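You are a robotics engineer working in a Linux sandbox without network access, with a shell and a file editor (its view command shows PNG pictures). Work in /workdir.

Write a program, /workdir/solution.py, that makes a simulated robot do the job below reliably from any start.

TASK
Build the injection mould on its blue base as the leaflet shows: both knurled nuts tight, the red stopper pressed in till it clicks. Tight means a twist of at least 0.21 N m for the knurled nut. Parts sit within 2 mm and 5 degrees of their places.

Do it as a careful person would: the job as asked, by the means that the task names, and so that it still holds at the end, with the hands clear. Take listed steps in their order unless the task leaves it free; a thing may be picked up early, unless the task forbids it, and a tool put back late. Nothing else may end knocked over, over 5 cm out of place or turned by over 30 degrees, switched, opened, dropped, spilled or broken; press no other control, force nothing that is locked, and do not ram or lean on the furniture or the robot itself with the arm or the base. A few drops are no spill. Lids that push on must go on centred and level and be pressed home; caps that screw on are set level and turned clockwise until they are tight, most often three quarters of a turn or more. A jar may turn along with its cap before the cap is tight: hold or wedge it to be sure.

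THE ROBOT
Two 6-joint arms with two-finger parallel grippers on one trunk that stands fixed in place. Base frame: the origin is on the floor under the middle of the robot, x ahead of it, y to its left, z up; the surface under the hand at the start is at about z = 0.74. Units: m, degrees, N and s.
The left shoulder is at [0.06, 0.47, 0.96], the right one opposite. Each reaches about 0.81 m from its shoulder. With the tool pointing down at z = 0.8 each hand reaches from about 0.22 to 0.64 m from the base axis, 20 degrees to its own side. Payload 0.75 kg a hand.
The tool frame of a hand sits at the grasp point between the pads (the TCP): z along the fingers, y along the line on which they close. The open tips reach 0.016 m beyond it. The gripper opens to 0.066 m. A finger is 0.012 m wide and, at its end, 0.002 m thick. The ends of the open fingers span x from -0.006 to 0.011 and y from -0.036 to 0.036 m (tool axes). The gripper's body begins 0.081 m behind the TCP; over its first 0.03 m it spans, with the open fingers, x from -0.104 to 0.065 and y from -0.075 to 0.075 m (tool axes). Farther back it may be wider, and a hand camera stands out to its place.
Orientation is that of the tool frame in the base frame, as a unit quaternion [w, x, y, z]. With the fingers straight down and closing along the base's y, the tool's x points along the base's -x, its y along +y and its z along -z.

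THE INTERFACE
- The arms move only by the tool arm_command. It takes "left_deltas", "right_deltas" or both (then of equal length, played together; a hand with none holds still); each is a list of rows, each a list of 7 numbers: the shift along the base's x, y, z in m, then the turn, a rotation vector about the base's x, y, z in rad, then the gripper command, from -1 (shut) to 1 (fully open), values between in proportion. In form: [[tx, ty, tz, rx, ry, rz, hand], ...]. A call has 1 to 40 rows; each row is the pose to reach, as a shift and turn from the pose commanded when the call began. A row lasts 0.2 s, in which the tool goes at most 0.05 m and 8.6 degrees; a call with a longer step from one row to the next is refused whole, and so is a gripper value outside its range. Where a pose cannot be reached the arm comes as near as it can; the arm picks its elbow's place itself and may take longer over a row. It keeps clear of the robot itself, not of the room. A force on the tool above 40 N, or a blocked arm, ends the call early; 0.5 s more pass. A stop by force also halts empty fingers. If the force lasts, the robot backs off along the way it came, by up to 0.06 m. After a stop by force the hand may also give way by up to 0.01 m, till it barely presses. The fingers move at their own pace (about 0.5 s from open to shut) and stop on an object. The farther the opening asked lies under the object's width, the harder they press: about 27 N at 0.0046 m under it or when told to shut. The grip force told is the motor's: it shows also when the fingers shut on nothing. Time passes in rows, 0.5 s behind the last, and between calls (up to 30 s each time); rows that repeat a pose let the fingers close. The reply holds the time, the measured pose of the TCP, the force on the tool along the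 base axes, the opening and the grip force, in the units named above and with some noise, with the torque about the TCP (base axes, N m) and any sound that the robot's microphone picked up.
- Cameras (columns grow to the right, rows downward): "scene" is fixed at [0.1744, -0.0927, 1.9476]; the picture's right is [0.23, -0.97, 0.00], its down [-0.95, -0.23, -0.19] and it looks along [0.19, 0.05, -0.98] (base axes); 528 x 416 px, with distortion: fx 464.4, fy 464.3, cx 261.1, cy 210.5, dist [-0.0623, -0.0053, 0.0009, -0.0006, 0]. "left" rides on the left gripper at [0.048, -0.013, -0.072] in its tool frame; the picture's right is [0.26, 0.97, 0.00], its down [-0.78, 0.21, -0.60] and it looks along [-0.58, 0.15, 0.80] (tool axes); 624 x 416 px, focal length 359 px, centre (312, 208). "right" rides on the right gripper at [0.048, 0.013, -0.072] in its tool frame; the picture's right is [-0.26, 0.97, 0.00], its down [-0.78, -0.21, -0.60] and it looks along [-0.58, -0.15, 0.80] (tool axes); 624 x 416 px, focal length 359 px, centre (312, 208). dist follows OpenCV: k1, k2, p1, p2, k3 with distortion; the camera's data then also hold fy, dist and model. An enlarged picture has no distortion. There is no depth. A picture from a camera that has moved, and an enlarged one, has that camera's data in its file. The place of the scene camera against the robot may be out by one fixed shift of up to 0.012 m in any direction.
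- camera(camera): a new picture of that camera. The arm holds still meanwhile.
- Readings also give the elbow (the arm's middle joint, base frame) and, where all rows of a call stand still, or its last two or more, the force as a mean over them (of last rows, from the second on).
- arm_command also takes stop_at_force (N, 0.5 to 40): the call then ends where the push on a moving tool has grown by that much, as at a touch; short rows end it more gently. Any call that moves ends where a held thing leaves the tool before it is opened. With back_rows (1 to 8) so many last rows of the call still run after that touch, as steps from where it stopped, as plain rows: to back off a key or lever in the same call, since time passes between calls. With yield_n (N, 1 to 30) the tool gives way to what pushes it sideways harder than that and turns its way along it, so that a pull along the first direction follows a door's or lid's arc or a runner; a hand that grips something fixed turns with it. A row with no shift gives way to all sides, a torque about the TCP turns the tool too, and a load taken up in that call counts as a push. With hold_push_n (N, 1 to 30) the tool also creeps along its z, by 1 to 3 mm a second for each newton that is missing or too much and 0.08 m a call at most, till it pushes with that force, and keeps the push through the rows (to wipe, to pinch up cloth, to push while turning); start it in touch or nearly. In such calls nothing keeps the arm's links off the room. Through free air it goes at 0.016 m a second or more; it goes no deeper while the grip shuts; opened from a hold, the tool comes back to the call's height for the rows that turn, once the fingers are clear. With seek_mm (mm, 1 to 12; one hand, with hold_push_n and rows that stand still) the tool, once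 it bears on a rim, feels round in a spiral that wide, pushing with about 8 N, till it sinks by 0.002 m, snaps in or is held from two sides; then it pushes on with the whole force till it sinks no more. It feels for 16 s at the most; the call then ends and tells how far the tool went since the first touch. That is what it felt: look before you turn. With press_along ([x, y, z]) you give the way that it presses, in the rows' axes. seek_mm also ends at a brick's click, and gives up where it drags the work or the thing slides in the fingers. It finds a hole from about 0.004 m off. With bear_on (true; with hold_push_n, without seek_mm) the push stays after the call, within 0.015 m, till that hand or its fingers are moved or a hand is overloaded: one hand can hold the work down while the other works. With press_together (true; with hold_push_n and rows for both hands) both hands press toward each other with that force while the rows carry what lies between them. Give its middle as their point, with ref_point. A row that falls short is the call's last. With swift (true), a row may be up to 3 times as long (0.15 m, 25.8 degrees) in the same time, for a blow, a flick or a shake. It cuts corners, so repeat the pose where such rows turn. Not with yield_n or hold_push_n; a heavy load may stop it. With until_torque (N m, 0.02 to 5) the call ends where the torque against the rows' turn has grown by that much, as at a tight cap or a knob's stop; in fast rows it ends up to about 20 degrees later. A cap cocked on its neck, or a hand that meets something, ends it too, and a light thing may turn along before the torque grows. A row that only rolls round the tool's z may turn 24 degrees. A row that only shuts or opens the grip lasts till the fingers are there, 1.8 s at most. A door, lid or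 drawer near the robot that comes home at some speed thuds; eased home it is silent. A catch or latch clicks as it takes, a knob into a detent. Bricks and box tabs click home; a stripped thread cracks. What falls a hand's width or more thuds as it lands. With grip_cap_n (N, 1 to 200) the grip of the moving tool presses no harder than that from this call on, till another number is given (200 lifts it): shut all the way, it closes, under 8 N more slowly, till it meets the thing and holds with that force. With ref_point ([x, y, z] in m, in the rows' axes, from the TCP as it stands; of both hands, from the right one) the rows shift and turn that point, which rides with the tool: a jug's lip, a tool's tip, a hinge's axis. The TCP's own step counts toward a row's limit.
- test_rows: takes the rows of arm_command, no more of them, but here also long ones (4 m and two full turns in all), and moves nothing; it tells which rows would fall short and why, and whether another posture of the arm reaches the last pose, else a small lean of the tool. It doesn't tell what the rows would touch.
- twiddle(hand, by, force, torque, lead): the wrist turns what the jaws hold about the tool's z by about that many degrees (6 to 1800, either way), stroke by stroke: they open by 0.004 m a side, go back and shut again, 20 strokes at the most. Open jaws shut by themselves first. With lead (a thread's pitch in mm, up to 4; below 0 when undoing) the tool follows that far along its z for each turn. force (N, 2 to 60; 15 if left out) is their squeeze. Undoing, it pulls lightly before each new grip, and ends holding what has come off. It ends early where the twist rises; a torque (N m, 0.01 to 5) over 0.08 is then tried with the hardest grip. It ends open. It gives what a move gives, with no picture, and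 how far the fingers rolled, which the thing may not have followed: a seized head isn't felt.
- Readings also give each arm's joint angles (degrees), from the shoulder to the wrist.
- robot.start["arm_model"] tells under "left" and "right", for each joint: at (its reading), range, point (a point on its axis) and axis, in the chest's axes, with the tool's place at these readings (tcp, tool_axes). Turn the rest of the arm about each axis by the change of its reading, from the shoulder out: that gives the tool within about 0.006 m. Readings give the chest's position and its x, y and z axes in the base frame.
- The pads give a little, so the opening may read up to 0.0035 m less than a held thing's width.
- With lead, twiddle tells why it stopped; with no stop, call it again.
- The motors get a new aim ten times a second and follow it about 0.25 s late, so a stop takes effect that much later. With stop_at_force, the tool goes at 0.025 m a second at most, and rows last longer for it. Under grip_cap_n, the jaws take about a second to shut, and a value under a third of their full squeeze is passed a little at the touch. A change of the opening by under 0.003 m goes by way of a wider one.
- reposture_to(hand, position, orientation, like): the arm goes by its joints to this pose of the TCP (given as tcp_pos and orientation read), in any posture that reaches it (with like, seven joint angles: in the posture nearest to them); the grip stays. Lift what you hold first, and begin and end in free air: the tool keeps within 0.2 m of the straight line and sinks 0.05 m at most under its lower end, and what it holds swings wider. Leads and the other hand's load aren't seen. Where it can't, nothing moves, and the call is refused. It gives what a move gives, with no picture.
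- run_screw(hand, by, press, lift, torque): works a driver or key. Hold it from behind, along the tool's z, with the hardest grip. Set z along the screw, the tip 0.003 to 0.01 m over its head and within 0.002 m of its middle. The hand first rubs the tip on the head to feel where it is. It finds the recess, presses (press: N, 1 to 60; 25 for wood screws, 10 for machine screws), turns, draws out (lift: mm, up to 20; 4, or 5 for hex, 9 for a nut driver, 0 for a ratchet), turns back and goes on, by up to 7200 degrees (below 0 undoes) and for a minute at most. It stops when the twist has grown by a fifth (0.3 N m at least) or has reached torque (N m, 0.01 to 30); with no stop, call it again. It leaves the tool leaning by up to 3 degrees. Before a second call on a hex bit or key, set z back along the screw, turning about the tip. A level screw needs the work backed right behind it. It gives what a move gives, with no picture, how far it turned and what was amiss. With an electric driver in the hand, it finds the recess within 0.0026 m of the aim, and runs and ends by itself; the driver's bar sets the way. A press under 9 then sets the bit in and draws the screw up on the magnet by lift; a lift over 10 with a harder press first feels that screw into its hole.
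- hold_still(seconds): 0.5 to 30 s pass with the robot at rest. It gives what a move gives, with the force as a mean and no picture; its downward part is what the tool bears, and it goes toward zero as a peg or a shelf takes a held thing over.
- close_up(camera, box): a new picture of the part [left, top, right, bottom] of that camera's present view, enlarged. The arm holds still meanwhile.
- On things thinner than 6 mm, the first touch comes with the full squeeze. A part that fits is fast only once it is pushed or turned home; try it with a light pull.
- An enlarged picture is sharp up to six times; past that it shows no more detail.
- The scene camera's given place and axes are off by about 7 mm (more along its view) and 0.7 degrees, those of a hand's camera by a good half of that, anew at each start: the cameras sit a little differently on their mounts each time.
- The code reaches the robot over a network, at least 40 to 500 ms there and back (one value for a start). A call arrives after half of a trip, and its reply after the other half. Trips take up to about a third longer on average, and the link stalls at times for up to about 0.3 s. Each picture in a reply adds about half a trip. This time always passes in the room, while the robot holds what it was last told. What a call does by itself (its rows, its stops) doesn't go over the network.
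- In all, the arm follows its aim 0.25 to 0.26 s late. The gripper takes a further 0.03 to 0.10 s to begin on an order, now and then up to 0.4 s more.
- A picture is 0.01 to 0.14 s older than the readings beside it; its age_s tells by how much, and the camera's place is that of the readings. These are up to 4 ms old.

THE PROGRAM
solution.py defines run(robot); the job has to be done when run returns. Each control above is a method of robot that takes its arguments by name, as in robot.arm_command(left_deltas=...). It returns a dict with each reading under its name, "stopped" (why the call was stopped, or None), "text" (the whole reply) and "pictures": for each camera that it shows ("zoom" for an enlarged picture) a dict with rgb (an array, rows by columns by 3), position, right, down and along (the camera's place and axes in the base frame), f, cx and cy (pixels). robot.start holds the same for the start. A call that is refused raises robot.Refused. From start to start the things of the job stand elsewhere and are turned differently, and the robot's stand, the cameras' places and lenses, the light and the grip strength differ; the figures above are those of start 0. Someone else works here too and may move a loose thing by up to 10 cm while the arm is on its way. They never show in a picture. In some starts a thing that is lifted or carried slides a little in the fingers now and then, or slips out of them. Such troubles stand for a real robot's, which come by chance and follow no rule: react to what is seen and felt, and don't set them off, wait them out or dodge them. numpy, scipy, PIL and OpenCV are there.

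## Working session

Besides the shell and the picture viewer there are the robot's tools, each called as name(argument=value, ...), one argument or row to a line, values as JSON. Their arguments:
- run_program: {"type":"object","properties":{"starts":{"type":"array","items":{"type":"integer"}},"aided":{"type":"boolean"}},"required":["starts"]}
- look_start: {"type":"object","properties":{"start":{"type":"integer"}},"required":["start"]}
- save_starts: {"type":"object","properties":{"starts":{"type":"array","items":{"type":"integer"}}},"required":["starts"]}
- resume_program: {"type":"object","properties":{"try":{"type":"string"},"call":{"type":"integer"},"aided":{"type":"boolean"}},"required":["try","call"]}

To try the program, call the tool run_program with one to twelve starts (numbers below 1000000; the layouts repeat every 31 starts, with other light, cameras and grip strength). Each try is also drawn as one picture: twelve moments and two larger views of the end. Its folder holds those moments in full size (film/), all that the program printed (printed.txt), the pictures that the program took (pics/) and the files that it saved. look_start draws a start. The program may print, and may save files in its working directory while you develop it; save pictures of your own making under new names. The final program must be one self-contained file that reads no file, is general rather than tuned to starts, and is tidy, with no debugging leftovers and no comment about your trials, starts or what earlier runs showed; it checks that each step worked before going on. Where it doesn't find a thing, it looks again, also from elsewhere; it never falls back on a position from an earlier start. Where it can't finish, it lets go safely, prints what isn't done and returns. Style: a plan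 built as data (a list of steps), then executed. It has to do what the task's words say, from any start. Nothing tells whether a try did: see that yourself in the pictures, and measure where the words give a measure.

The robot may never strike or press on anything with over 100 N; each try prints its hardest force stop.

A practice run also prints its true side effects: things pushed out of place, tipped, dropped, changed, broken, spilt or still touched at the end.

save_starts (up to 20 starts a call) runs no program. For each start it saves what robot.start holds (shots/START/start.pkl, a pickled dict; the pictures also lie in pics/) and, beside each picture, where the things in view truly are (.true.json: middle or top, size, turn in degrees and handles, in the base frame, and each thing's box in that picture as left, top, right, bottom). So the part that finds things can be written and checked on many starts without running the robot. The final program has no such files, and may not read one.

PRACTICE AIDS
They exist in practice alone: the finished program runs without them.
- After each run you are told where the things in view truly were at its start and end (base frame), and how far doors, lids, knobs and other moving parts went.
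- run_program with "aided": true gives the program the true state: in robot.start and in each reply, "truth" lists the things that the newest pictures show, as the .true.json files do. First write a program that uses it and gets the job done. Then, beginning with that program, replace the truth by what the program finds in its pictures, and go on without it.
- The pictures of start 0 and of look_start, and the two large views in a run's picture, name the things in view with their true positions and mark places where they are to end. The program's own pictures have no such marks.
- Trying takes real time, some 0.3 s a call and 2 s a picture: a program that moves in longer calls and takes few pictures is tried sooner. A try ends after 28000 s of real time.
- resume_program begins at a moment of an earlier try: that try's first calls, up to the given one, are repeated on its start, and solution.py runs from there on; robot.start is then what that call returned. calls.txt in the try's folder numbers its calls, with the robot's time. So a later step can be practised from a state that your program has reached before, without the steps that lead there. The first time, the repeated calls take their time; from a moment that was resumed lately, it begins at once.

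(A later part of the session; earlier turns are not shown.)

```bash
cd /workdir && ls && wc -l src/*.py && cat dev/mk.sh
```

```text
dev
lay.py
mont.py
pics
runs
shots
solution.py
src
start0
   103 src/a_geom.py
   149 src/b_shape.py
   177 src/c_view.py
   105 src/d_kin.py
    46 src/e_bench.py
    55 src/e_parts.py
   139 src/f_calib.py
   223 src/g_find.py
   192 src/h_arm.py
   211 src/i_plan.py
   108 src/j_scene.py
    15 src/k_steps.py
   178 src/l_look.py
   181 src/m_hand.py
   204 src/n_build.py
    66 src/z_main.py
  2152 total
#!/bin/bash
# usage: dev/mk.sh [extra files]  -> solution.py with recorder
cd /workdir; cat src/*.py "$@" dev/rec.py > solution.py; python3 -c "import ast;ast.parse(open('solution.py').read())" && wc -l solution.py
```

```bash
cd /workdir && cat src/a_geom.py src/b_shape.py src/c_view.py
```

```text
"""Builds the injection mould on its blue base with two arms, guided by their cameras."""
import functools
import itertools
from collections import Counter, namedtuple

import cv2
import numpy as np
from scipy.optimize import least_squares
from scipy.spatial import ConvexHull
from scipy.spatial.transform import Rotation

MM = 1e-3
DEG = np.pi / 180
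X, Y, Z = np.eye(3)


# ---------------------------------------------------------------- rigid motions

def rot(vector):
    return cv2.Rodrigues(np.array(vector, float))[0]


def rotvec(matrix):
    sine = np.array([matrix[2, 1] - matrix[1, 2], matrix[0, 2] - matrix[2, 0], matrix[1, 0] - matrix[0, 1]]) / 2
    angle = np.arctan2(norm(sine), (matrix[0, 0] + matrix[1, 1] + matrix[2, 2] - 1) / 2)
    return unit(sine) * angle if angle < 3 else Rotation.from_matrix(matrix[:3, :3]).as_rotvec()


def pose(turn=None, place=(0, 0, 0)):
    frame = np.eye(4)
    if turn is not None:
        frame[:3, :3] = turn
    frame[:3, 3] = place
    return frame


def shift(place):
    return pose(None, place)


def inv(frame):
    return pose(frame[:3, :3].T, -frame[:3, :3].T @ frame[:3, 3])


def carry(frame, points):
    return np.asarray(points, float) @ frame[:3, :3].T + frame[:3, 3]


def nudge(frame, step):
    """The frame shifted by step[:3] and turned about its own origin by step[3:]."""
    return pose(rot(step[3:]) @ frame[:3, :3], frame[:3, 3] + step[:3])


def gap(frame, other):
    """The step that nudges other onto frame."""
    return np.r_[frame[:3, 3] - other[:3, 3], rotvec(frame[:3, :3] @ other[:3, :3].T)]


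def about(point, vector):
    turn = rot(vector)
    return pose(turn, point - turn @ point)


def norm(vector):
    return float(np.linalg.norm(vector))


def unit(vector):
    return np.asarray(vector, float) / max(norm(vector), 1e-12)


def skew(v):
    return np.array([[0, -v[2], v[1]], [v[2], 0, -v[0]], [-v[1], v[0], 0]])


def heading(vector):
    return float(np.arctan2(vector[1], vector[0]))


def towards(angle):
    return np.array([np.cos(angle), np.sin(angle), 0])


def level(frame):
    return pose(rot(Z * heading(frame[:3, 0])), frame[:3, 3])


def wrap(angle, period=2 * np.pi):
    return (angle + period / 2) % period - period / 2


def angle_between(a, b):
    return float(np.arccos(np.clip(unit(a) @ unit(b), -1, 1)))


def swing(a, b):
    """The shortest rotation vector that takes direction a to direction b."""
    return unit(np.cross(a, b)) * angle_between(a, b)


def stiffness(*spreads):
    """The information matrix of a pose known to so many mm along and degrees about x, y and z."""
    return np.diag(1 / (np.array(spreads) * np.repeat([MM, DEG], 3)) ** 2)


# ---------------------------------------------------------------- shapes

PLAIN, PRINTED, FINE, COARSE = range(4)  # a chamfer shows as two fine edges from nearby, as one coarse edge from afar


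class Shape:
    """Edges and solids of a thing in its own frame; the builders take millimetres."""

    def __init__(self, hulls=(), rods=()):
        self.edges = np.zeros((0, 14))  # point, tangent, both face normals, length, style
        self.hulls = list(hulls)        # corners, face planes
        self.rods = list(rods)          # x, y, radius, bottom, top

    def _add(self, points, tangents, first, second, length, style=PLAIN):
        columns = [np.broadcast_to(c, points.shape) for c in (points, tangents, first, second)]
        extra = np.tile([length * MM, style], (len(points), 1))
        self.edges = np.vstack([self.edges, np.hstack([columns[0] * MM, *columns[1:], extra])])
        return self

    def line(self, a, b, first=Z, second=Z, style=PLAIN):
        a, b = np.array(a, float), np.array(b, float)
        count = int(np.clip(norm(b - a) / (5 if style == PRINTED else 2.5), 4, 40))
        along = (np.arange(count)[:, None] + 1) / (count + 1)
        return self._add(a + along * (b - a), unit(b - a), first, second, norm(b - a) / count, style)

    def circle(self, x, y, radius, z, first=(0, 1), second=(0, 1), style=PLAIN):
        """The faces that meet at the circle have normals (outward, upward)."""
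        count = int(np.clip(radius * (2 if style == PRINTED else 5), 16, 56))
        out = spokes(count)
        return self._add([x, y, z] + radius * out, np.cross(Z, out), first[0] * out + first[1] * Z,
                         second[0] * out + second[1] * Z, 2 * np.pi * radius / count, style)

    def hull(self, corners):
        corners = np.array(corners, float) * MM
        self.hulls.append((corners, np.unique(ConvexHull(corners).equations.round(7), axis=0)))
        return self

    def block(self, length, width, height, at=(0, 0, 0)):
        half = np.array([length, width, height]) / 2
        centre, axes = at + half * Z, np.eye(3)
        for k, i, j in ((0, 1, 2), (1, 2, 0), (2, 0, 1)):
            for a, b in itertools.product((-1, 1), repeat=2):
                middle = centre + half * (a * axes[i] + b * axes[j])
                self.line(middle - half * axes[k], middle + half * axes[k], a * axes[i], b * axes[j])
        return self.hull(centre + half * list(itertools.product((-1, 1), repeat=3)))

    def holes(self, places, diameter, top=None, bottom=None, chamfer=0):
        for (x, y), (z, way) in itertools.product(places, ((top, 1), (bottom, -1))):
            rims = ((0, 1, FINE), (1, 0, FINE), (0.3, 0.5, COARSE)) if chamfer else ((0, 0, PLAIN),)
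            for wider, deeper, style in rims if z is not None else ():
                self.circle(x, y, diameter / 2 + wider * chamfer, z - way * deeper * chamfer, (0, way), (0, way), style)
        return self

    def rod(self, diameter, bottom, top, chamfers=(0, 0), places=((0, 0),)):
        """An upright cylinder; an end whose chamfer is None shows no edge."""
        radius = diameter / 2
        for x, y in places:
            for z, way, chamfer in ((bottom, -1, chamfers[0]), (top, 1, chamfers[1])):
                if chamfer:
                    self.circle(x, y, radius, z - way * chamfer, (1, 0), (0.7, 0.7 * way), FINE)
                    self.circle(x, y, radius - chamfer, z, (0, way), (0.7, 0.7 * way), FINE)
                if chamfer is not None:
                    self.circle(x, y, radius - 0.3 * chamfer, z - 0.4 * way * chamfer, (1, 0), (0, way), COARSE if chamfer else PLAIN)
            self.rods.append(np.array([x, y, radius, bottom + (chamfers[0] or 0), top - (chamfers[1] or 0)]) * MM)
        return self

    def print_on(self, at, frames, rings):
        for x, y, a, b in frames:
            for side in (-1, 1):
                self.line(np.add(at, (x - a / 2, y + side * b / 2, 0)), np.add(at, (x + a / 2, y + side * b / 2, 0)), style=PRINTED)
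                self.line(np.add(at, (x + side * a / 2, y - b / 2, 0)), np.add(at, (x + side * a / 2, y + b / 2, 0)), style=PRINTED)
        for x, y, diameter in rings:
            self.circle(at[0] + x, at[1] + y, diameter / 2, at[2], style=PRINTED)
        return self

    def join(self, other, frame):
        """Adds another shape that stands upright at that pose."""
        turn, e = frame[:3, :3], other.edges
        turned = (e[:, 3:12].reshape(-1, 3) @ turn.T).reshape(-1, 9)
        self.edges = np.vstack([self.edges, np.c_[carry(frame, e[:, :3]), turned, e[:, 12:]]])
        self.hulls += [(carry(frame, corners), planes @ inv(frame)) for corners, planes in other.hulls]
        self.rods += [np.r_[carry(frame, (x, y, 0))[:2], radius, np.add(ends, frame[2, 3])] for x, y, radius, *ends in other.rods]
        return self

    def blocks(self):
        return Shape(hulls=self.hulls)

    def pegs(self):
        return Shape(rods=self.rods)

    def solids(self):
        """The corner points of each solid."""
        return [corners for corners, _ in self.hulls] + [
            np.vstack([[x, y, z] + radius * spokes(16) for z in (bottom, top)]) for x, y, radius, bottom, top in self.rods]

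    def skin(self):
        """Points along the edges and all over the cylinders."""
        rings = [[x, y, z] + radius * spokes(24) for x, y, radius, bottom, top in self.rods for z in np.arange(bottom, top, 4 * MM)]
        return np.vstack([self.edges[self.edges[:, 13] != COARSE, :3], *self.solids(), *rings])

    def hides(self, points, eye, grow=-0.25 * MM):
        """Which of the points the solids cover for an eye; all in this shape's frame."""
        ray = eye - points
        ray[np.abs(ray) < 1e-9] = 1e-9
        hidden = np.zeros(len(points), bool)
        for _, planes in self.hulls:
            rate = planes[:, :3] @ ray.T
            cross = (grow - planes[:, 3:] - planes[:, :3] @ points.T) / rate
            hidden |= np.where(rate < 0, cross, 0).max(0, initial=0) < np.where(rate > 0, cross, 1).min(0, initial=1)
        if self.rods:
            x, y, radius, bottom, top = np.array(self.rods).T[:, :, None]
            x, y, flat = points[:, 0] - x, points[:, 1] - y, (ray[:, :2] ** 2).sum(1)
            middle = -(x * ray[:, 0] + y * ray[:, 1]) / flat
            square = middle ** 2 - (x ** 2 + y ** 2 - (radius + grow) ** 2) / flat
            half = np.sqrt(np.maximum(square, 0))
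            a, b = (bottom - grow - points[:, 2]) / ray[:, 2], (top + grow - points[:, 2]) / ray[:, 2]
            enter = np.maximum(np.maximum(middle - half, np.minimum(a, b)), 0)
            hidden |= ((square > 0) & (enter < np.minimum(np.minimum(middle + half, np.maximum(a, b)), 1))).any(0)
        return hidden

    def outline(self, eye, nearby):
        """Rows of point, tangent, length and style for the edges that face an eye in this frame."""
        e = self.edges[self.edges[:, 13] != (COARSE if nearby else FINE)]
        sight = eye - e[:, :3]
        sight /= np.linalg.norm(sight, axis=1)[:, None]
        facing = np.maximum((sight * e[:, 6:9]).sum(1), (sight * e[:, 9:12]).sum(1)) > 0.05
        rows = [e[facing][:, [0, 1, 2, 3, 4, 5, 12, 13]]]
        for x, y, radius, bottom, top in self.rods:
            off = eye[:2] - [x, y]
            if norm(off) > 1.3 * radius:
                count = int(np.clip((top - bottom) / (1.5 * MM), 3, 24))
                for side in (-1, 1):
                    way = heading(off) + side * np.arccos(radius / norm(off))
                    row = np.tile([x + radius * np.cos(way), y + radius * np.sin(way), 0, 0, 0, -side,
                                   (top - bottom) / count, 0], (count, 1))
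                    row[:, 2] = bottom + (top - bottom) * (np.arange(count) + 0.5) / count
                    rows.append(row)
        return np.vstack(rows)


def spokes(count):
    angles = np.arange(count) * 2 * np.pi / count
    return np.c_[np.cos(angles), np.sin(angles), 0 * angles]


def pair(x, y=0):
    return sorted({(a * x, b * y) for a in (-1, 1) for b in (-1, 1)})


# ---------------------------------------------------------------- pictures and edge fitting

class View:
    """A picture, the pose of its camera, and the fingers that stand before the lens."""

    def __init__(self, picture, frame, fingers=Shape(), mount=np.eye(4), backdrop=None):
        self.rgb = np.ascontiguousarray(picture["rgb"], np.uint8)
        self.focal = float(picture["f"])
        self.centre = np.array([picture["cx"], picture["cy"]]) - 0.5
        self.size = np.array(self.rgb.shape[1::-1])
        self.frame, self.fingers, self.mount, self.backdrop, self.masks = frame, fingers, mount, backdrop, {}
        self.tone = cv2.GaussianBlur(self.rgb.astype(np.float32) + 25, (0, 0), 0.7)
        self.free = 1 - cv2.dilate(self.silhouette(fingers, frame @ inv(mount)), np.ones((9, 9), np.uint8))

    @property
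    def eye(self):
        return self.frame[:3, 3]

    def pixels(self, points):
        local = carry(inv(self.frame), points)
        return self.centre + self.focal * local[..., :2] / np.maximum(local[..., 2:], 1e-4)

    def rays(self, pixels):
        flat = (np.asarray(pixels, float) - self.centre) / self.focal
        return np.concatenate([flat, np.ones(flat.shape[:-1] + (1,))], -1) @ self.frame[:3, :3].T

    def on_level(self, pixels, z):
        rays = self.rays(pixels)
        return self.eye + rays * (z - self.eye[2]) / np.minimum(rays[..., 2:], -1e-3)

    def holds(self, pixels, border=3):
        return np.all((pixels >= border) & (pixels < self.size - 1 - border), -1)

    def silhouette(self, shape, frame):
        mask = np.zeros(self.rgb.shape[:2], np.uint8)
        for corners in shape.solids():
            corners = carry(frame, corners)
            depths = (corners - self.eye) @ self.frame[:3, 2] - 0.012
            front, back = depths > 0, depths <= 0
            if front.any():
                share = (depths[front, None] / (depths[front, None] - depths[back]))[..., None]
                cuts = corners[front, None] * (1 - share) + corners[back] * share
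                fill(mask, self.pixels(np.vstack([corners[front], cuts.reshape(-1, 3)])), 1)
        return mask

    def sample(self, image, pixels):
        pixels = pixels.astype(np.float32)
        return cv2.remap(image, pixels[..., 0], pixels[..., 1], cv2.INTER_LINEAR, borderMode=cv2.BORDER_REPLICATE)


def fill(image, points, value):
    """Paints the convex hull of the points."""
    points = np.round(np.clip(points, -2e4, 2e4) * 8).astype(np.int32)
    return cv2.fillConvexPoly(image, cv2.convexHull(points), value, shift=3)


def camera_frame(picture):
    axes = np.array([picture["right"], picture["down"], picture["along"]], float).T
    return pose(Rotation.from_matrix(axes).as_matrix(), picture["position"])


class Trace:
    """The edges of a shape at some pose as a view should show them, and what it shows across each."""

    def __init__(self, view, shape, frame, screens=()):
        eye = carry(inv(frame), view.eye)
        rows = shape.outline(eye, view.focal * MM > 2.8 * norm(eye))
        rows = rows[view.holds(view.pixels(carry(frame, rows[:, :3])))]
        for other, place in ((view.fingers, view.frame @ inv(view.mount)), *screens):
            rows = rows[~other.hides(carry(inv(place) @ frame, rows[:, :3]), carry(inv(place), view.eye), 0.8 * MM)]
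        rows = rows[~shape.hides(rows[:, :3], eye)]
        points = carry(frame, rows[:, :3])
        self.view, self.local, self.printed = view, rows[:, :3], rows[:, 7] == PRINTED
        self.pixels = view.pixels(points)
        run = (view.pixels(carry(frame, rows[:, :3] + 1e-4 * rows[:, 3:6])) - self.pixels) / 1e-4
        speed = np.maximum(np.linalg.norm(run, axis=1), 1e-6)
        self.along = run / speed[:, None]
        self.across = self.along[:, ::-1] * [-1, 1]
        self.weight = np.minimum(speed * rows[:, 6] / 5, 1)

    def strengths(self, reach):
        """The edge at each whole pixel from -reach to reach across the outline: as it is, and against the brightness."""
        steps = np.arange(-reach - 3, reach + 4)[None, :, None]
        grid = self.pixels[:, None] + steps * self.across[:, None]
        before, tone, after = (self.view.sample(self.view.tone, grid + k * self.along[:, None]) for k in (-1.3, 0, 1.3))
        tone = (before + tone + after) / 3
        step, slant, red = tone[:, 4:-2] - tone[:, 2:-4], (after - before)[:, 3:-3], tone[..., 0]
        step, slant = np.einsum("ijk,ijk->ij", step, step), np.einsum("ijk,ijk->ij", slant, slant)
        ridge = np.maximum(red[:, 3:-3] - (red[:, 6:] + red[:, :-6]) / 2, 0) ** 2
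        plain = np.where(self.printed[:, None], ridge, step)
        return np.sqrt(plain), np.sqrt(np.maximum(plain - 1.5 * slant, 0)) * 3 / (tone[:, 3:-3] @ np.ones(3, np.float32))

    def search(self, reach):
        """Keeps the places and merits of the edges that lie within reach across the outline."""
        plain, relative = self.strengths(reach + 1)
        left, middle, right, relative = plain[:, :-2], plain[:, 1:-1], plain[:, 2:], relative[:, 1:-1]
        peak = (middle >= left) & (middle > right) & (relative > 0.045)
        self.offsets = np.arange(-reach, reach + 1) + (right - left) / np.maximum(4 * middle - 2 * left - 2 * right, 1e-6) * peak
        nearby = cv2.dilate(relative, np.ones((1, 9), np.uint8))
        self.merits = peak * relative ** 2 / (relative ** 2 + 0.09 ** 2 + (0.3 * nearby) ** 2)

    def misses(self, frame, width):
        """For each point the way in pixels to its likeliest edge, and how far that is to be trusted."""
        moved = ((self.view.pixels(carry(frame, self.local)) - self.pixels) * self.across).sum(1)
        ways = self.offsets - moved[:, None]
        trust = self.merits / (1 + (ways / width) ** 2) ** 2
        best = np.arange(len(ways)), trust.argmax(1)
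        return ways[best], trust[best]

    def slopes(self, frame):
        """Pixels across the outline for each component of a nudge of the shape."""
        view = self.view
        points = carry(frame, self.local)
        local = carry(inv(view.frame), points)
        push = np.c_[self.across, -(self.across * local[:, :2]).sum(1) / local[:, 2]] * view.focal / local[:, 2:]
        push = push @ view.frame[:3, :3].T
        return np.c_[push, np.cross(points - frame[:3, 3], push)]


Fit = namedtuple("Fit", "frame score support information")


def fit(shape, start, views, prior, expected=None, screens=(), reaches=(10, 5, 3)):
    """Pulls a shape onto the edges in the views, tied to the expected pose with the prior information."""
    expected = start if expected is None else expected
    frame, result = start, Fit(start, 0.0, 0.0, np.zeros((6, 6)))
    for reach in reaches:
        traces = [t for t in (Trace(v, shape, frame, screens) for v in views) if len(t.pixels) > 5]
        if not traces:
            return Fit(frame, 0.0, 0.0, np.zeros((6, 6)))
        for trace in traces:
            trace.search(reach)
        for width in reach * np.array([1.0, 0.7, 0.5, 0.4]):
            information, pull = np.zeros((6, 6)), np.zeros(6)
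            for trace in traces:
                ways, trust = trace.misses(frame, width)
                slopes = trace.slopes(frame)
                weighted = slopes.T * trust * trace.weight / (0.8 * width) ** 2
                information += weighted @ slopes
                pull += weighted @ ways
            frame = nudge(frame, np.linalg.solve(information + prior, pull - prior @ gap(frame, expected)))
        support = sum((t.misses(frame, 2.0)[1] * t.weight).sum() for t in traces)
        result = Fit(frame, support / (sum(t.weight.sum() for t in traces) + 2), support, information)
    return result


def slides(shape, frame, view, reach, screens=(), count=1):
    """The shifts square to the line of sight, within reach pixels, that lay most of the outline on edges."""
    trace = Trace(view, shape, frame, screens)
    if len(trace.pixels) < 6:
        return [np.zeros(3)]
    stride = max(1, int(reach / 14))
    span = int(reach * 1.42) + 2
    strength = trace.strengths(span)[1]
    merit = (strength ** 2 / (strength ** 2 + 0.15 ** 2)).astype(np.float32)
    merit = cv2.blur(cv2.dilate(merit, np.ones((1, 2 * stride + 1), np.uint8)), (2 * stride + 1, 1))
    steps = np.arange(-int(reach), int(reach) + 1, stride)
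    moves = np.stack(np.meshgrid(steps, steps), -1).reshape(-1, 2)
    index = np.round(trace.across @ moves.T).astype(int) + span
    scores = trace.weight @ np.take_along_axis(merit, index, 1)
    depth = np.mean(carry(inv(view.frame) @ frame, trace.local)[:, 2])
    found = []
    for _ in range(count):
        move = moves[scores.argmax()]
        found.append(view.frame[:3, :2] @ move * depth / view.focal)
        scores[np.linalg.norm(moves - move, axis=1) < 4 * stride + 2] = -1
    return found


def locate(shape, guess, view, prior, spread, screens=(), count=2):
    """The best fit of a shape that lies within about spread (m) of the guess."""
    reach = min(90, spread * view.focal / norm(guess[:3, 3] - view.eye))
    fits = [fit(shape, shift(way) @ guess, [view], prior, guess, screens, (14, 8, 4, 3))
            for way in slides(shape, guess, view, reach, screens, count)]
    return max(fits, key=lambda f: f.score)
```

```bash
cd /workdir && cat src/d_kin.py src/e_bench.py src/e_parts.py src/f_calib.py
```

```text
# ---------------------------------------------------------------- the arm's geometry

DOWN = np.diag([-1.0, 1.0, -1.0])
TIP = np.array([2.5, 0, 16]) * MM  # the point between the fingertips in the tool's frame

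# Cross sections of a finger from its tip backward: z, least and greatest x, inner and outer y (mm, tool axes).
FINGER = np.array([(16, -2.6, 7.5, 0, 2.1), (-30, -22, 17.5, 4, 22), (-40, -27, 26, 5, 26), (-54, -29, 26, 6, 29)])


def finger_section(row, width, side):
    z, back, front, inner, outer = row
    return np.array([(x, side * (width / 2 / MM + y), z) for x, y in ((back, inner), (front, inner), (front, outer), (back, outer))])


def finger_solids(width):
    shape = Shape()
    for side, k in itertools.product((-1, 1), (slice(0, 2), slice(1, 4))):
        shape.hull(np.vstack([finger_section(row, width, side) for row in FINGER[k]]))
    return shape


def finger_edges(width):
    shape = Shape()
    for side in (-1, 1):
        tip = np.array([2.5, side * width / 2 / MM, 16])
        near, far = tip + [4.93, side * 2.05, 0], tip - 4.93 * X
        shape.line(near, near + [10.65, side * 20.7, -50], X, -X).line(far, far + [-17.05, side * 4.65, -50], X, -X)
        shape.line(tip + 4.93 * X, far, X, -X)
    return shape


def hand_turn(yaw, lean=0.0):
    """Fingers down, the camera behind them as seen along yaw; a positive lean swings the tips forward."""
    return rot(Z * yaw) @ rot(-Y * lean) @ DOWN


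class Linkage:
    """An arm with a waist, a shoulder, an elbow and a ball wrist, and how far it truly lies off its readings."""

    SPREADS = np.r_[[4 * DEG] * 6, [0.5 * DEG] * 3]  # joint offsets; give of shoulder, elbow and wrist per N m

    def __init__(self, model, chest):
        points, axes, at = np.array(model["point"]) + chest, np.array(model["axis"]), np.array(model["at"]) * DEG
        self.side = np.sign(axes[0, 2])
        self.shoulder = points[1]
        self.upper, self.fore = norm(points[3] - points[1]), norm(points[5] - points[3])
        self.hand = norm(np.array(model["tcp"]) + chest - points[5])
        self.crook = np.arctan2((points[3] - points[1]) @ towards(self.side * at[0]), points[3, 2] - points[1, 2]) - at[1]
        self.limits = np.delete(np.array(model["range"]), 2, 0) * DEG
        self.errors = np.zeros(9)

    def chain(self, q):
        """The tool's pose, and a point on and the direction of each joint's axis."""
        waist = rot(Z * q[0])
        elbow = self.shoulder + self.upper * waist @ [np.sin(q[1] + self.crook), 0, np.cos(q[1] + self.crook)]
        fore = waist @ rot(Y * (q[1] + q[2])) @ rot(Z * q[3])
        wrist = elbow + self.fore * fore[:, 2]
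        tool = fore @ rot(Y * q[4]) @ rot(Z * q[5])
        return (pose(tool, wrist + self.hand * tool[:, 2]),
                np.array([self.shoulder, self.shoulder, elbow, wrist, wrist, wrist]),
                np.array([Z, waist[:, 1], waist[:, 1], fore[:, 2], fore[:, 1], tool[:, 2]]))

    def tool(self, q):
        return self.chain(q)[0]

    def jacobian(self, q, point=None):
        tool, points, axes = self.chain(q)
        return np.vstack([np.cross(axes, (tool[:3, 3] if point is None else point) - points).T, axes.T])

    def slack(self, tools):
        """How much farther the arm could stretch at these poses."""
        return self.upper + self.fore - np.linalg.norm(tools[..., :3, 3] - self.hand * tools[..., :3, 2] - self.shoulder, axis=-1)

    def angles(self, tools):
        """The joint angles, elbow up and wrist bent forward, for one pose or an array of them, or for as near as the arm reaches."""
        x, y, z = np.moveaxis(tools[..., :3, 3] - self.hand * tools[..., :3, 2] - self.shoulder, -1, 0)
        bend = np.arccos(np.clip((x * x + y * y + z * z - self.upper ** 2 - self.fore ** 2) / (2 * self.upper * self.fore), -1, 0.965))
        lift = np.arctan2(np.hypot(x, y), z) - np.arctan2(self.fore * np.sin(bend), self.upper + self.fore * np.cos(bend))
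        waist = np.arctan2(y, x)
        c, s, cp, sp = (f(a)[..., None] for a in (waist, lift + bend) for f in (np.cos, np.sin))
        out, left, up = c * tools[..., 0, :3] + s * tools[..., 1, :3], c * tools[..., 1, :3] - s * tools[..., 0, :3], tools[..., 2, :3]
        under, ahead = cp * out - sp * up, sp * out + cp * up
        return np.stack([waist, lift - self.crook, bend + self.crook, np.arctan2(left[..., 2], under[..., 2]),
                         np.arccos(np.clip(ahead[..., 2], -1, 1)), np.arctan2(ahead[..., 1], -ahead[..., 0])], -1)

    def torques(self, q, load=0.0):
        """What the weight of the links and of a load (kg) puts on each joint."""
        tool, points, axes = self.chain(q)
        masses = ((0.8, (points[1] + points[2]) / 2, 2), (0.75, (points[2] + points[3]) / 2, 3),
                  (0.8, carry(tool, [-0.02, 0, -0.115]), 6), (load, tool[:3, 3], 6))
        levers = np.c_[axes[:, 1], -axes[:, 0]]
        return 9.8 * sum(mass * ((centre - points)[:, :2] * levers).sum(1) * (np.arange(6) < joints) for mass, centre, joints in masses)

    def bent(self, q, load=0.0):
        """How far each joint truly is from its reading."""
        return self.errors[:6] + self.errors[[6, 6, 7, 8, 8, 8]] * self.torques(q, load)

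    def read(self, reply, hand):
        """The joint angles that agree best with both the joint and the pose readings."""
        q = np.delete(reply[hand + "_joint angles"], 2) * DEG * [self.side, 1, 1, self.side, 1, self.side]
        tool = pose(Rotation.from_quat(np.roll(reply[hand + "_orientation"], -1)).as_matrix(), reply[hand + "_tcp_pos"])
        weighted = self.jacobian(q).T @ stiffness(0.08, 0.08, 0.08, 0.05, 0.05, 0.05)
        return q + np.linalg.solve(weighted @ self.jacobian(q) + np.eye(6) / (0.03 * DEG) ** 2, weighted @ gap(tool, self.tool(q)))


# ---------------------------------------------------------------- the bench

TABLE = 0.74
TRAY = np.array([329, 289.3, 8])
TRAY_OFFSET = 275
PIN_SOCKETS = ((-24.3, 370), (-24.3, 310))

# Both trays, with their print and their holders, in a frame on the table midway between them.
TRAYS = (
    Shape().block(*TRAY, (0, TRAY_OFFSET, 0))
    .print_on((0.7, TRAY_OFFSET, 8),
              [(-100, 70, 56, 92), (-100, -65, 56, 92), (110, -50, 62, 148), (3, -40, 62, 32), (3, -105, 62, 32)],
              [(-25, 95, 28), (-25, 35, 28), (35, 95, 20), (35, 35, 20), (85, 100, 28), (138, 100, 28)])
    .rod(22.4, 8, 21, places=PIN_SOCKETS).rod(6, 8, 19, places=[(35.7, 370), (35.7, 310)]),
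    Shape().block(*TRAY, (0, -TRAY_OFFSET, 0))
    .print_on((0.7, -TRAY_OFFSET, 8), [(-95, 50, 62, 148), (110, 50, 62, 148)],
              [(5, 100, 24), (5, 40, 24), (5, -25, 30), (35, -95, 50), (115, -95, 22), (-45, -95, 34), (-110, -95, 34)])
    .rod(10, 8, 17, places=[(5.7, -175), (5.7, -235)]).rod(19, 8, 19.5, places=[(5.7, -300)])
    .rod(15, 8, 20, places=[(115.7, -370)]),
)


def leaflet_shape():
    up, face = rot(Y * 28 * DEG) @ Z * 297, -rot(Y * 28 * DEG) @ X
    left, right = np.array([0, 210, 3]), np.array([0, -210, 3])
    shape = Shape().line(left, right, face, face).line(left, left + up, face, face).line(right, right + up, face, face)
    for shares in zip(np.arange(6) / 6, np.arange(1, 7) / 6):
        shape.hull([(corner + share * up) * [1, 1, raised] for corner in (left, right) for share in shares for raised in (0, 1)])
    return shape


LEAFLET = leaflet_shape()


def off_trays(points):
    """How far points in the bench's frame lie outside the trays' outlines; below zero on a tray."""
    beyond = np.abs(np.stack([points[..., 0], np.abs(points[..., 1]) - TRAY_OFFSET * MM], -1)) - TRAY[:2] / 2 * MM
    return np.linalg.norm(np.maximum(beyond, 0), axis=-1) + np.minimum(beyond.max(-1), 0)


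def on_table(points, margin=0.0):
    """Whether points in the bench's frame lie at least that far in from the table's edges."""
    x, y = points[..., 0], points[..., 1]
    return (x > margin - 0.209) & (y > margin - 0.495) & (y - x < 0.697 - 1.42 * margin) & (x < 0.45 - margin)


# ---------------------------------------------------------------- the parts

class Kind:
    """A kind of part. Its frame lies in its middle, with x along the mould and z up; a fingertip fits into its hooks."""

    def __init__(self, name, paint, shape, reversible=False, hooks=()):
        self.name, self.paint, self.reversible, self.hooks, self.round = name, paint, reversible, hooks, not shape.hulls
        heights = shape.edges[:, 2]
        self.shape = Shape().join(shape, shift(-Z * (heights.min() + heights.max()) / 2))
        self.points = self.shape.skin()
        self.size = np.ptp(self.points, axis=0)
        self.plate, self.mass = self.size[0] > 0.08, 2600 * self.size.prod()
        self.spins = np.array([pose(rot(Z * angle * DEG)) for angle in range(0, 360, 15 if self.round else 180)])
        self.flips = np.array([np.eye(4), pose(rot(np.pi * X))][:1 + reversible])

    def like(self, frame, other):
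        """Of the poses in which the part looks as it does at frame, the one nearest to the other pose."""
        frames = (frame @ self.flips[:, None] @ self.spins).reshape(-1, 4, 4)
        frame = frames[(frames[:, :3, :3] * other[:3, :3]).sum((1, 2)).argmax()]
        return pose(rot(swing(other[:3, 2], frame[:3, 2])) @ other[:3, :3], frame[:3, 3]) if self.round else frame

    def resting(self, turn, place):
        """The pose with that turn in which the part's lowest point is level with the place."""
        return pose(turn, place - Z * (self.points @ turn[2]).min())


def tube(outer, inner, height, chamfer, inner_chamfer):
    return Shape().rod(outer, 0, height, (chamfer, chamfer)).holes(MIDDLE, inner, height, 0, inner_chamfer)


MIDDLE = pair(0)
PILLAR = 12 * MM
BASE = Kind("mould base", "blue", Shape().block(178.6, 99.3, 15.8, (0, 0, 1.8)).rod(12, 18, 105, (None, None), pair(58))
            .rod(7.95, 109, 126, (None, 1.1), pair(58)).rod(6, 18, 60, (None, 1), pair(34))
            .rod(6, 18, 27, (None, 1), pair(58, 19)).hull([(x, y, z) for x, y in pair(87, 47) for z in (0, 2)]))
SPACER = Kind("spacer block", "black", Shape().block(26, 55.9, 42.8).holes(MIDDLE, 13.4, 42.8, 0).holes(pair(0, 19), 7.3, 42.8, 0), True)
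EJECTOR = Kind("ejector plate", "red", Shape().block(86, 49.9, 10).holes(pair(34), 7.3, 10, 0).holes(pair(17), 13.4, 10))
PIN = Kind("ejector pin", "steel", Shape().rod(11.8, 0, 4, (0.6, 0)).rod(6, 4, 63, (None, 1)))
RETAINER = Kind("retainer plate", "yellow", Shape().block(86, 50, 9).holes(pair(34) + pair(17), 6.9, 9, 0), True)
SPRING = Kind("return spring", "green", Shape().rod(13.55, 0.8, 22.2).holes(MIDDLE, 8.5, 22.2, 0.8), True)
CORE = Kind("core plate", "steel", Shape().block(142, 56, 16).holes(pair(58), 12.6, 16, 0).holes(pair(17), 22.6, 16)
            .holes(pair(17), 7, None, 0), hooks=(-17, 17))
INSERT = Kind("core insert", "orange", tube(22.05, 7.1, 18, 1.2, 1), True)
CAVITY = Kind("cavity plate", "steel", Shape().block(142, 56, 20).holes(pair(58), 18.6, 20, 0).holes(MIDDLE, 10.7, 20)
              .holes(pair(17), 23, None, 0), hooks=(-58, 58))
BUSH = Kind("guide bush", "yellow", tube(17.55, 13.3, 31, 0.9, 0), True)
TOP = Kind("top plate", "blue", Shape().block(142, 56, 12).holes(pair(58), 19, 12, 0).holes(MIDDLE, 11, 12, 0), True, (-58, 58))
NUT = Kind("knurled nut", "steel", tube(27.8, 8.6, 14, 1, 0.6), True)
SPRUE = Kind("sprue bush", "steel", Shape().rod(9.6, 0, 18.5, (1, None)).rod(24, 18.5, 32, (0, 1)).holes(MIDDLE, 5.4, 32, None, 1))
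RING = Kind("locating ring", "black", tube(44, 24.8, 10, 1, 1), True)
STOPPER = Kind("dust stopper", "red", Shape().rod(5, 0, 7.2, (0.8, None)).rod(15.6, 7.2, 20, (0.9, 0.9)))
KINDS = (BASE, CORE, CAVITY, TOP, EJECTOR, RETAINER, SPACER, RING, INSERT, BUSH, STOPPER, SPRING, NUT, SPRUE, PIN)
TWINS = (SPACER, INSERT, BUSH, SPRING, NUT, PIN)


# ---------------------------------------------------------------- calibration

Shot = namedtuple("Shot", "picture q width")


class Sight:
    """Where an arm's tool and camera truly are at given joint readings."""

    def __init__(self, start, hand):
        self.linkage = Linkage(start["arm_model"][hand], start["chest position"])
        self.mount = inv(self.linkage.tool(self.linkage.read(start, hand))) @ camera_frame(start["pictures"][hand])
        self.backdrop = None  # the table's colour in this camera, and the trays

    def tool(self, q, load=0.0):
        return self.linkage.tool(q + self.linkage.bent(q, load))

    def readings_for(self, tool, load=0.0):
        true = self.linkage.angles(tool)
        return true - self.linkage.bent(true - self.linkage.errors[:6], load)

    def view(self, shot, load=0.0):
        return View(shot.picture, self.tool(shot.q, load) @ self.mount, finger_solids(shot.width), self.mount, self.backdrop)

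    def find_fingers(self, shots):
        """Places the camera on the hand by the outline of the open fingers."""
        edges, prior = finger_edges(shots[0].width), stiffness(6, 6, 6, 0.35, 0.35, 0.35)
        brightest = np.max([shot.picture["rgb"] for shot in shots], 0)
        backdrop = View(dict(shots[0].picture, rgb=np.clip(brightest, 70, 130)), self.mount)
        guesses = [shift(depth * MM * self.mount[:3, 2]) for depth in range(-16, 17, 4)]
        rough = max((locate(edges, guess, backdrop, prior, 0.015) for guess in guesses), key=lambda f: f.score)
        found = fit(edges, rough.frame, [View(shot.picture, self.mount) for shot in shots], prior, np.eye(4), reaches=(5, 3, 3))
        self.mount = inv(found.frame) @ self.mount
        return found.score > 0.6


def tray_and_table_rays(view, count=120):
    """Rays in the camera's frame through some pixels of tray green, and through some of plain light grey."""
    tone = np.log(cv2.blur(view.tone, (7, 7)))
    green = tone[..., 1] - (tone[..., 0] + tone[..., 2]) / 2
    tray = (tone[..., 1] - tone[..., 0] > 0.18) & (tone[..., 1] - tone[..., 2] > 0.04)
    plain = (np.abs(green) < 0.07) & (tone[..., 1] > np.log(115)) & (cv2.morphologyEx(tone[..., 1], cv2.MORPH_GRADIENT, np.ones((25, 25))) < 0.1)
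    found = [np.argwhere(mask & (view.free > 0))[:, ::-1] for mask in (tray, plain)]
    return [view.rays(pixels[::max(199, len(pixels) // count)]) @ view.frame[:3, :3] for pixels in found]


Bench = namedtuple("Bench", "frame trays pins")


def calibrate(sights, shots):
    """Finds the bench, and the errors of both arms, from their pictures of the trays. Gives None if it cannot."""
    if not all([sight.find_fingers(own) for sight, own in zip(sights, shots)]):
        return None
    taken = [(sight, shot) for sight, own in zip(sights, shots) for shot in own]
    mounts = [sight.mount for sight in sights]
    spreads = np.r_[0.2, 0.2, 2 * DEG, 2 * MM, 2 * MM, 0.2 * DEG, np.tile(np.r_[Linkage.SPREADS, [0.4 * MM] * 3, [0.2 * DEG] * 3], 2)]

    def adopt(values):
        """Takes the values on; gives the poses of the bench and both trays, and of each picture's camera."""
        values = values * spreads
        for sight, mount, own in zip(sights, mounts, values[6:].reshape(2, -1)):
            sight.linkage.errors, sight.mount = own[:9], pose(rot(own[12:]), own[9:12]) @ mount
        return ([pose(rot(Z * yaw), (0.5 + x, y, TABLE)) for x, y, yaw in values[:3] + np.outer((0, 1, -1), values[3:6])],
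                [sight.tool(shot.q) @ sight.mount for sight, shot in taken])

    def colour_misfit(values):
        frames, cameras = adopt(values)
        misfit = [values]
        for camera, rays in zip(inv(frames[0]) @ cameras, samples):
            for way, own in zip((1, -1), rays):
                own = own @ camera[:3, :3].T
                off = way * off_trays(camera[:3, 3] + own * (TRAY[2] * MM - camera[2, 3]) / np.minimum(own[:, 2:], -0.1))
                misfit.append(np.sqrt(np.log1p((np.maximum(off, 0) / scale) ** 2)))
        return np.concatenate(misfit)

    def edge_misfit(values):
        frames, cameras = adopt(values)
        misfit = [values]
        for picture, tray, seen, weights in sightings:
            off = weights @ gap(inv(cameras[picture]) @ frames[1 + tray] @ seen, np.eye(4))
            misfit.append(off / (1 + off @ off / 30) ** 0.4)
        return np.concatenate(misfit)

    samples = [tray_and_table_rays(sight.view(shot)) for sight, shot in taken]
    values = np.zeros(len(spreads))
    for scale in (0.05, 0.012, 0.004):
        values = least_squares(colour_misfit, values, max_nfev=12).x
    for reaches in ((16, 10, 6, 4, 3), (8, 5, 3)):
        frames = adopt(values)[0]
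        sightings = [(picture, tray, *seen) for picture, (sight, shot) in enumerate(taken) for tray in (0, 1)
                     if (seen := camera_by(TRAYS[tray], frames[1 + tray], sight.view(shot), reaches))]
        values = least_squares(edge_misfit, values, max_nfev=15).x
    misfit = np.linalg.norm(edge_misfit(values)[len(values):].reshape(-1, 6), axis=1)
    note("calibration", (values * spreads)[:6] / np.tile([MM, MM, DEG], 2), *[s.linkage.errors / DEG for s in sights], misfit.round(0))
    agreeing = [taken[sighting[0]][0] for sighting, off in zip(sightings, misfit) if off < 4]
    if min(agreeing.count(sight) for sight in sights) < 5:
        return None
    bench, left, right = adopt(values)[0]
    trays = Shape().join(TRAYS[0], left).join(TRAYS[1], right)
    for sight, own in zip(sights, shots):
        sight.backdrop = table_colour([sight.view(shot) for shot in own], bench), trays
    return Bench(bench, trays, carry(left, np.c_[PIN_SOCKETS, [TRAY[2]] * 2] * MM))


def camera_by(shape, frame, view, reaches):
    """The camera's pose against a shape as the picture shows it, and weights for a misfit in its own axes."""
    found = fit(shape, frame, [view], stiffness(8, 8, 8, 2, 2, 2), reaches=reaches)
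    if found.score < 0.45 or found.support < 30:
        return None
    turn = view.frame[:3, :3]
    change = np.block([[turn, skew(view.eye - found.frame[:3, 3]) @ turn], [np.zeros((3, 3)), turn]])
    spread = np.linalg.inv(change.T @ found.information @ change + 1e-3 * np.eye(6)) + np.linalg.inv(stiffness(0.4, 0.4, 0.4, 0.08, 0.08, 0.08))
    return inv(found.frame) @ view.frame, np.linalg.cholesky(np.linalg.inv(spread)).T


def anchored(view, bench):
    """The view, its camera set right by what it shows of the trays."""
    around = shift(view.eye)
    found = fit(Shape().join(bench.trays, inv(around)), around, [view], stiffness(1, 1, 1, 0.2, 0.2, 0.2), reaches=(8, 4, 3))
    if found.score > 0.45 and found.support > 30:
        view.frame = around @ inv(found.frame) @ view.frame
    return view


def table_colour(views, bench):
    samples = []
    for view in views:
        pixels = np.argwhere(view.free[::8, ::8] > 0)[:, ::-1] * 8
        points = carry(inv(bench), view.on_level(pixels, TABLE))
        bare = pixels[on_table(points, 0.01) & (off_trays(points) > 0.01) & (points[:, 0] < 0.21)]
        samples.append(view.tone[bare[:, 1], bare[:, 0]])
    return np.median(np.vstack(samples), 0)


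def find_leaflet(views, bench):
    guesses = [bench @ shift((0.23, y, 0)) for y in np.arange(-0.11, 0.09, 0.02)]
    return max((fit(LEAFLET, guess, views, stiffness(15, 15, 0.5, 0.1, 0.5, 3), reaches=(16, 8, 4)) for guess in guesses),
               key=lambda f: f.score).frame
```

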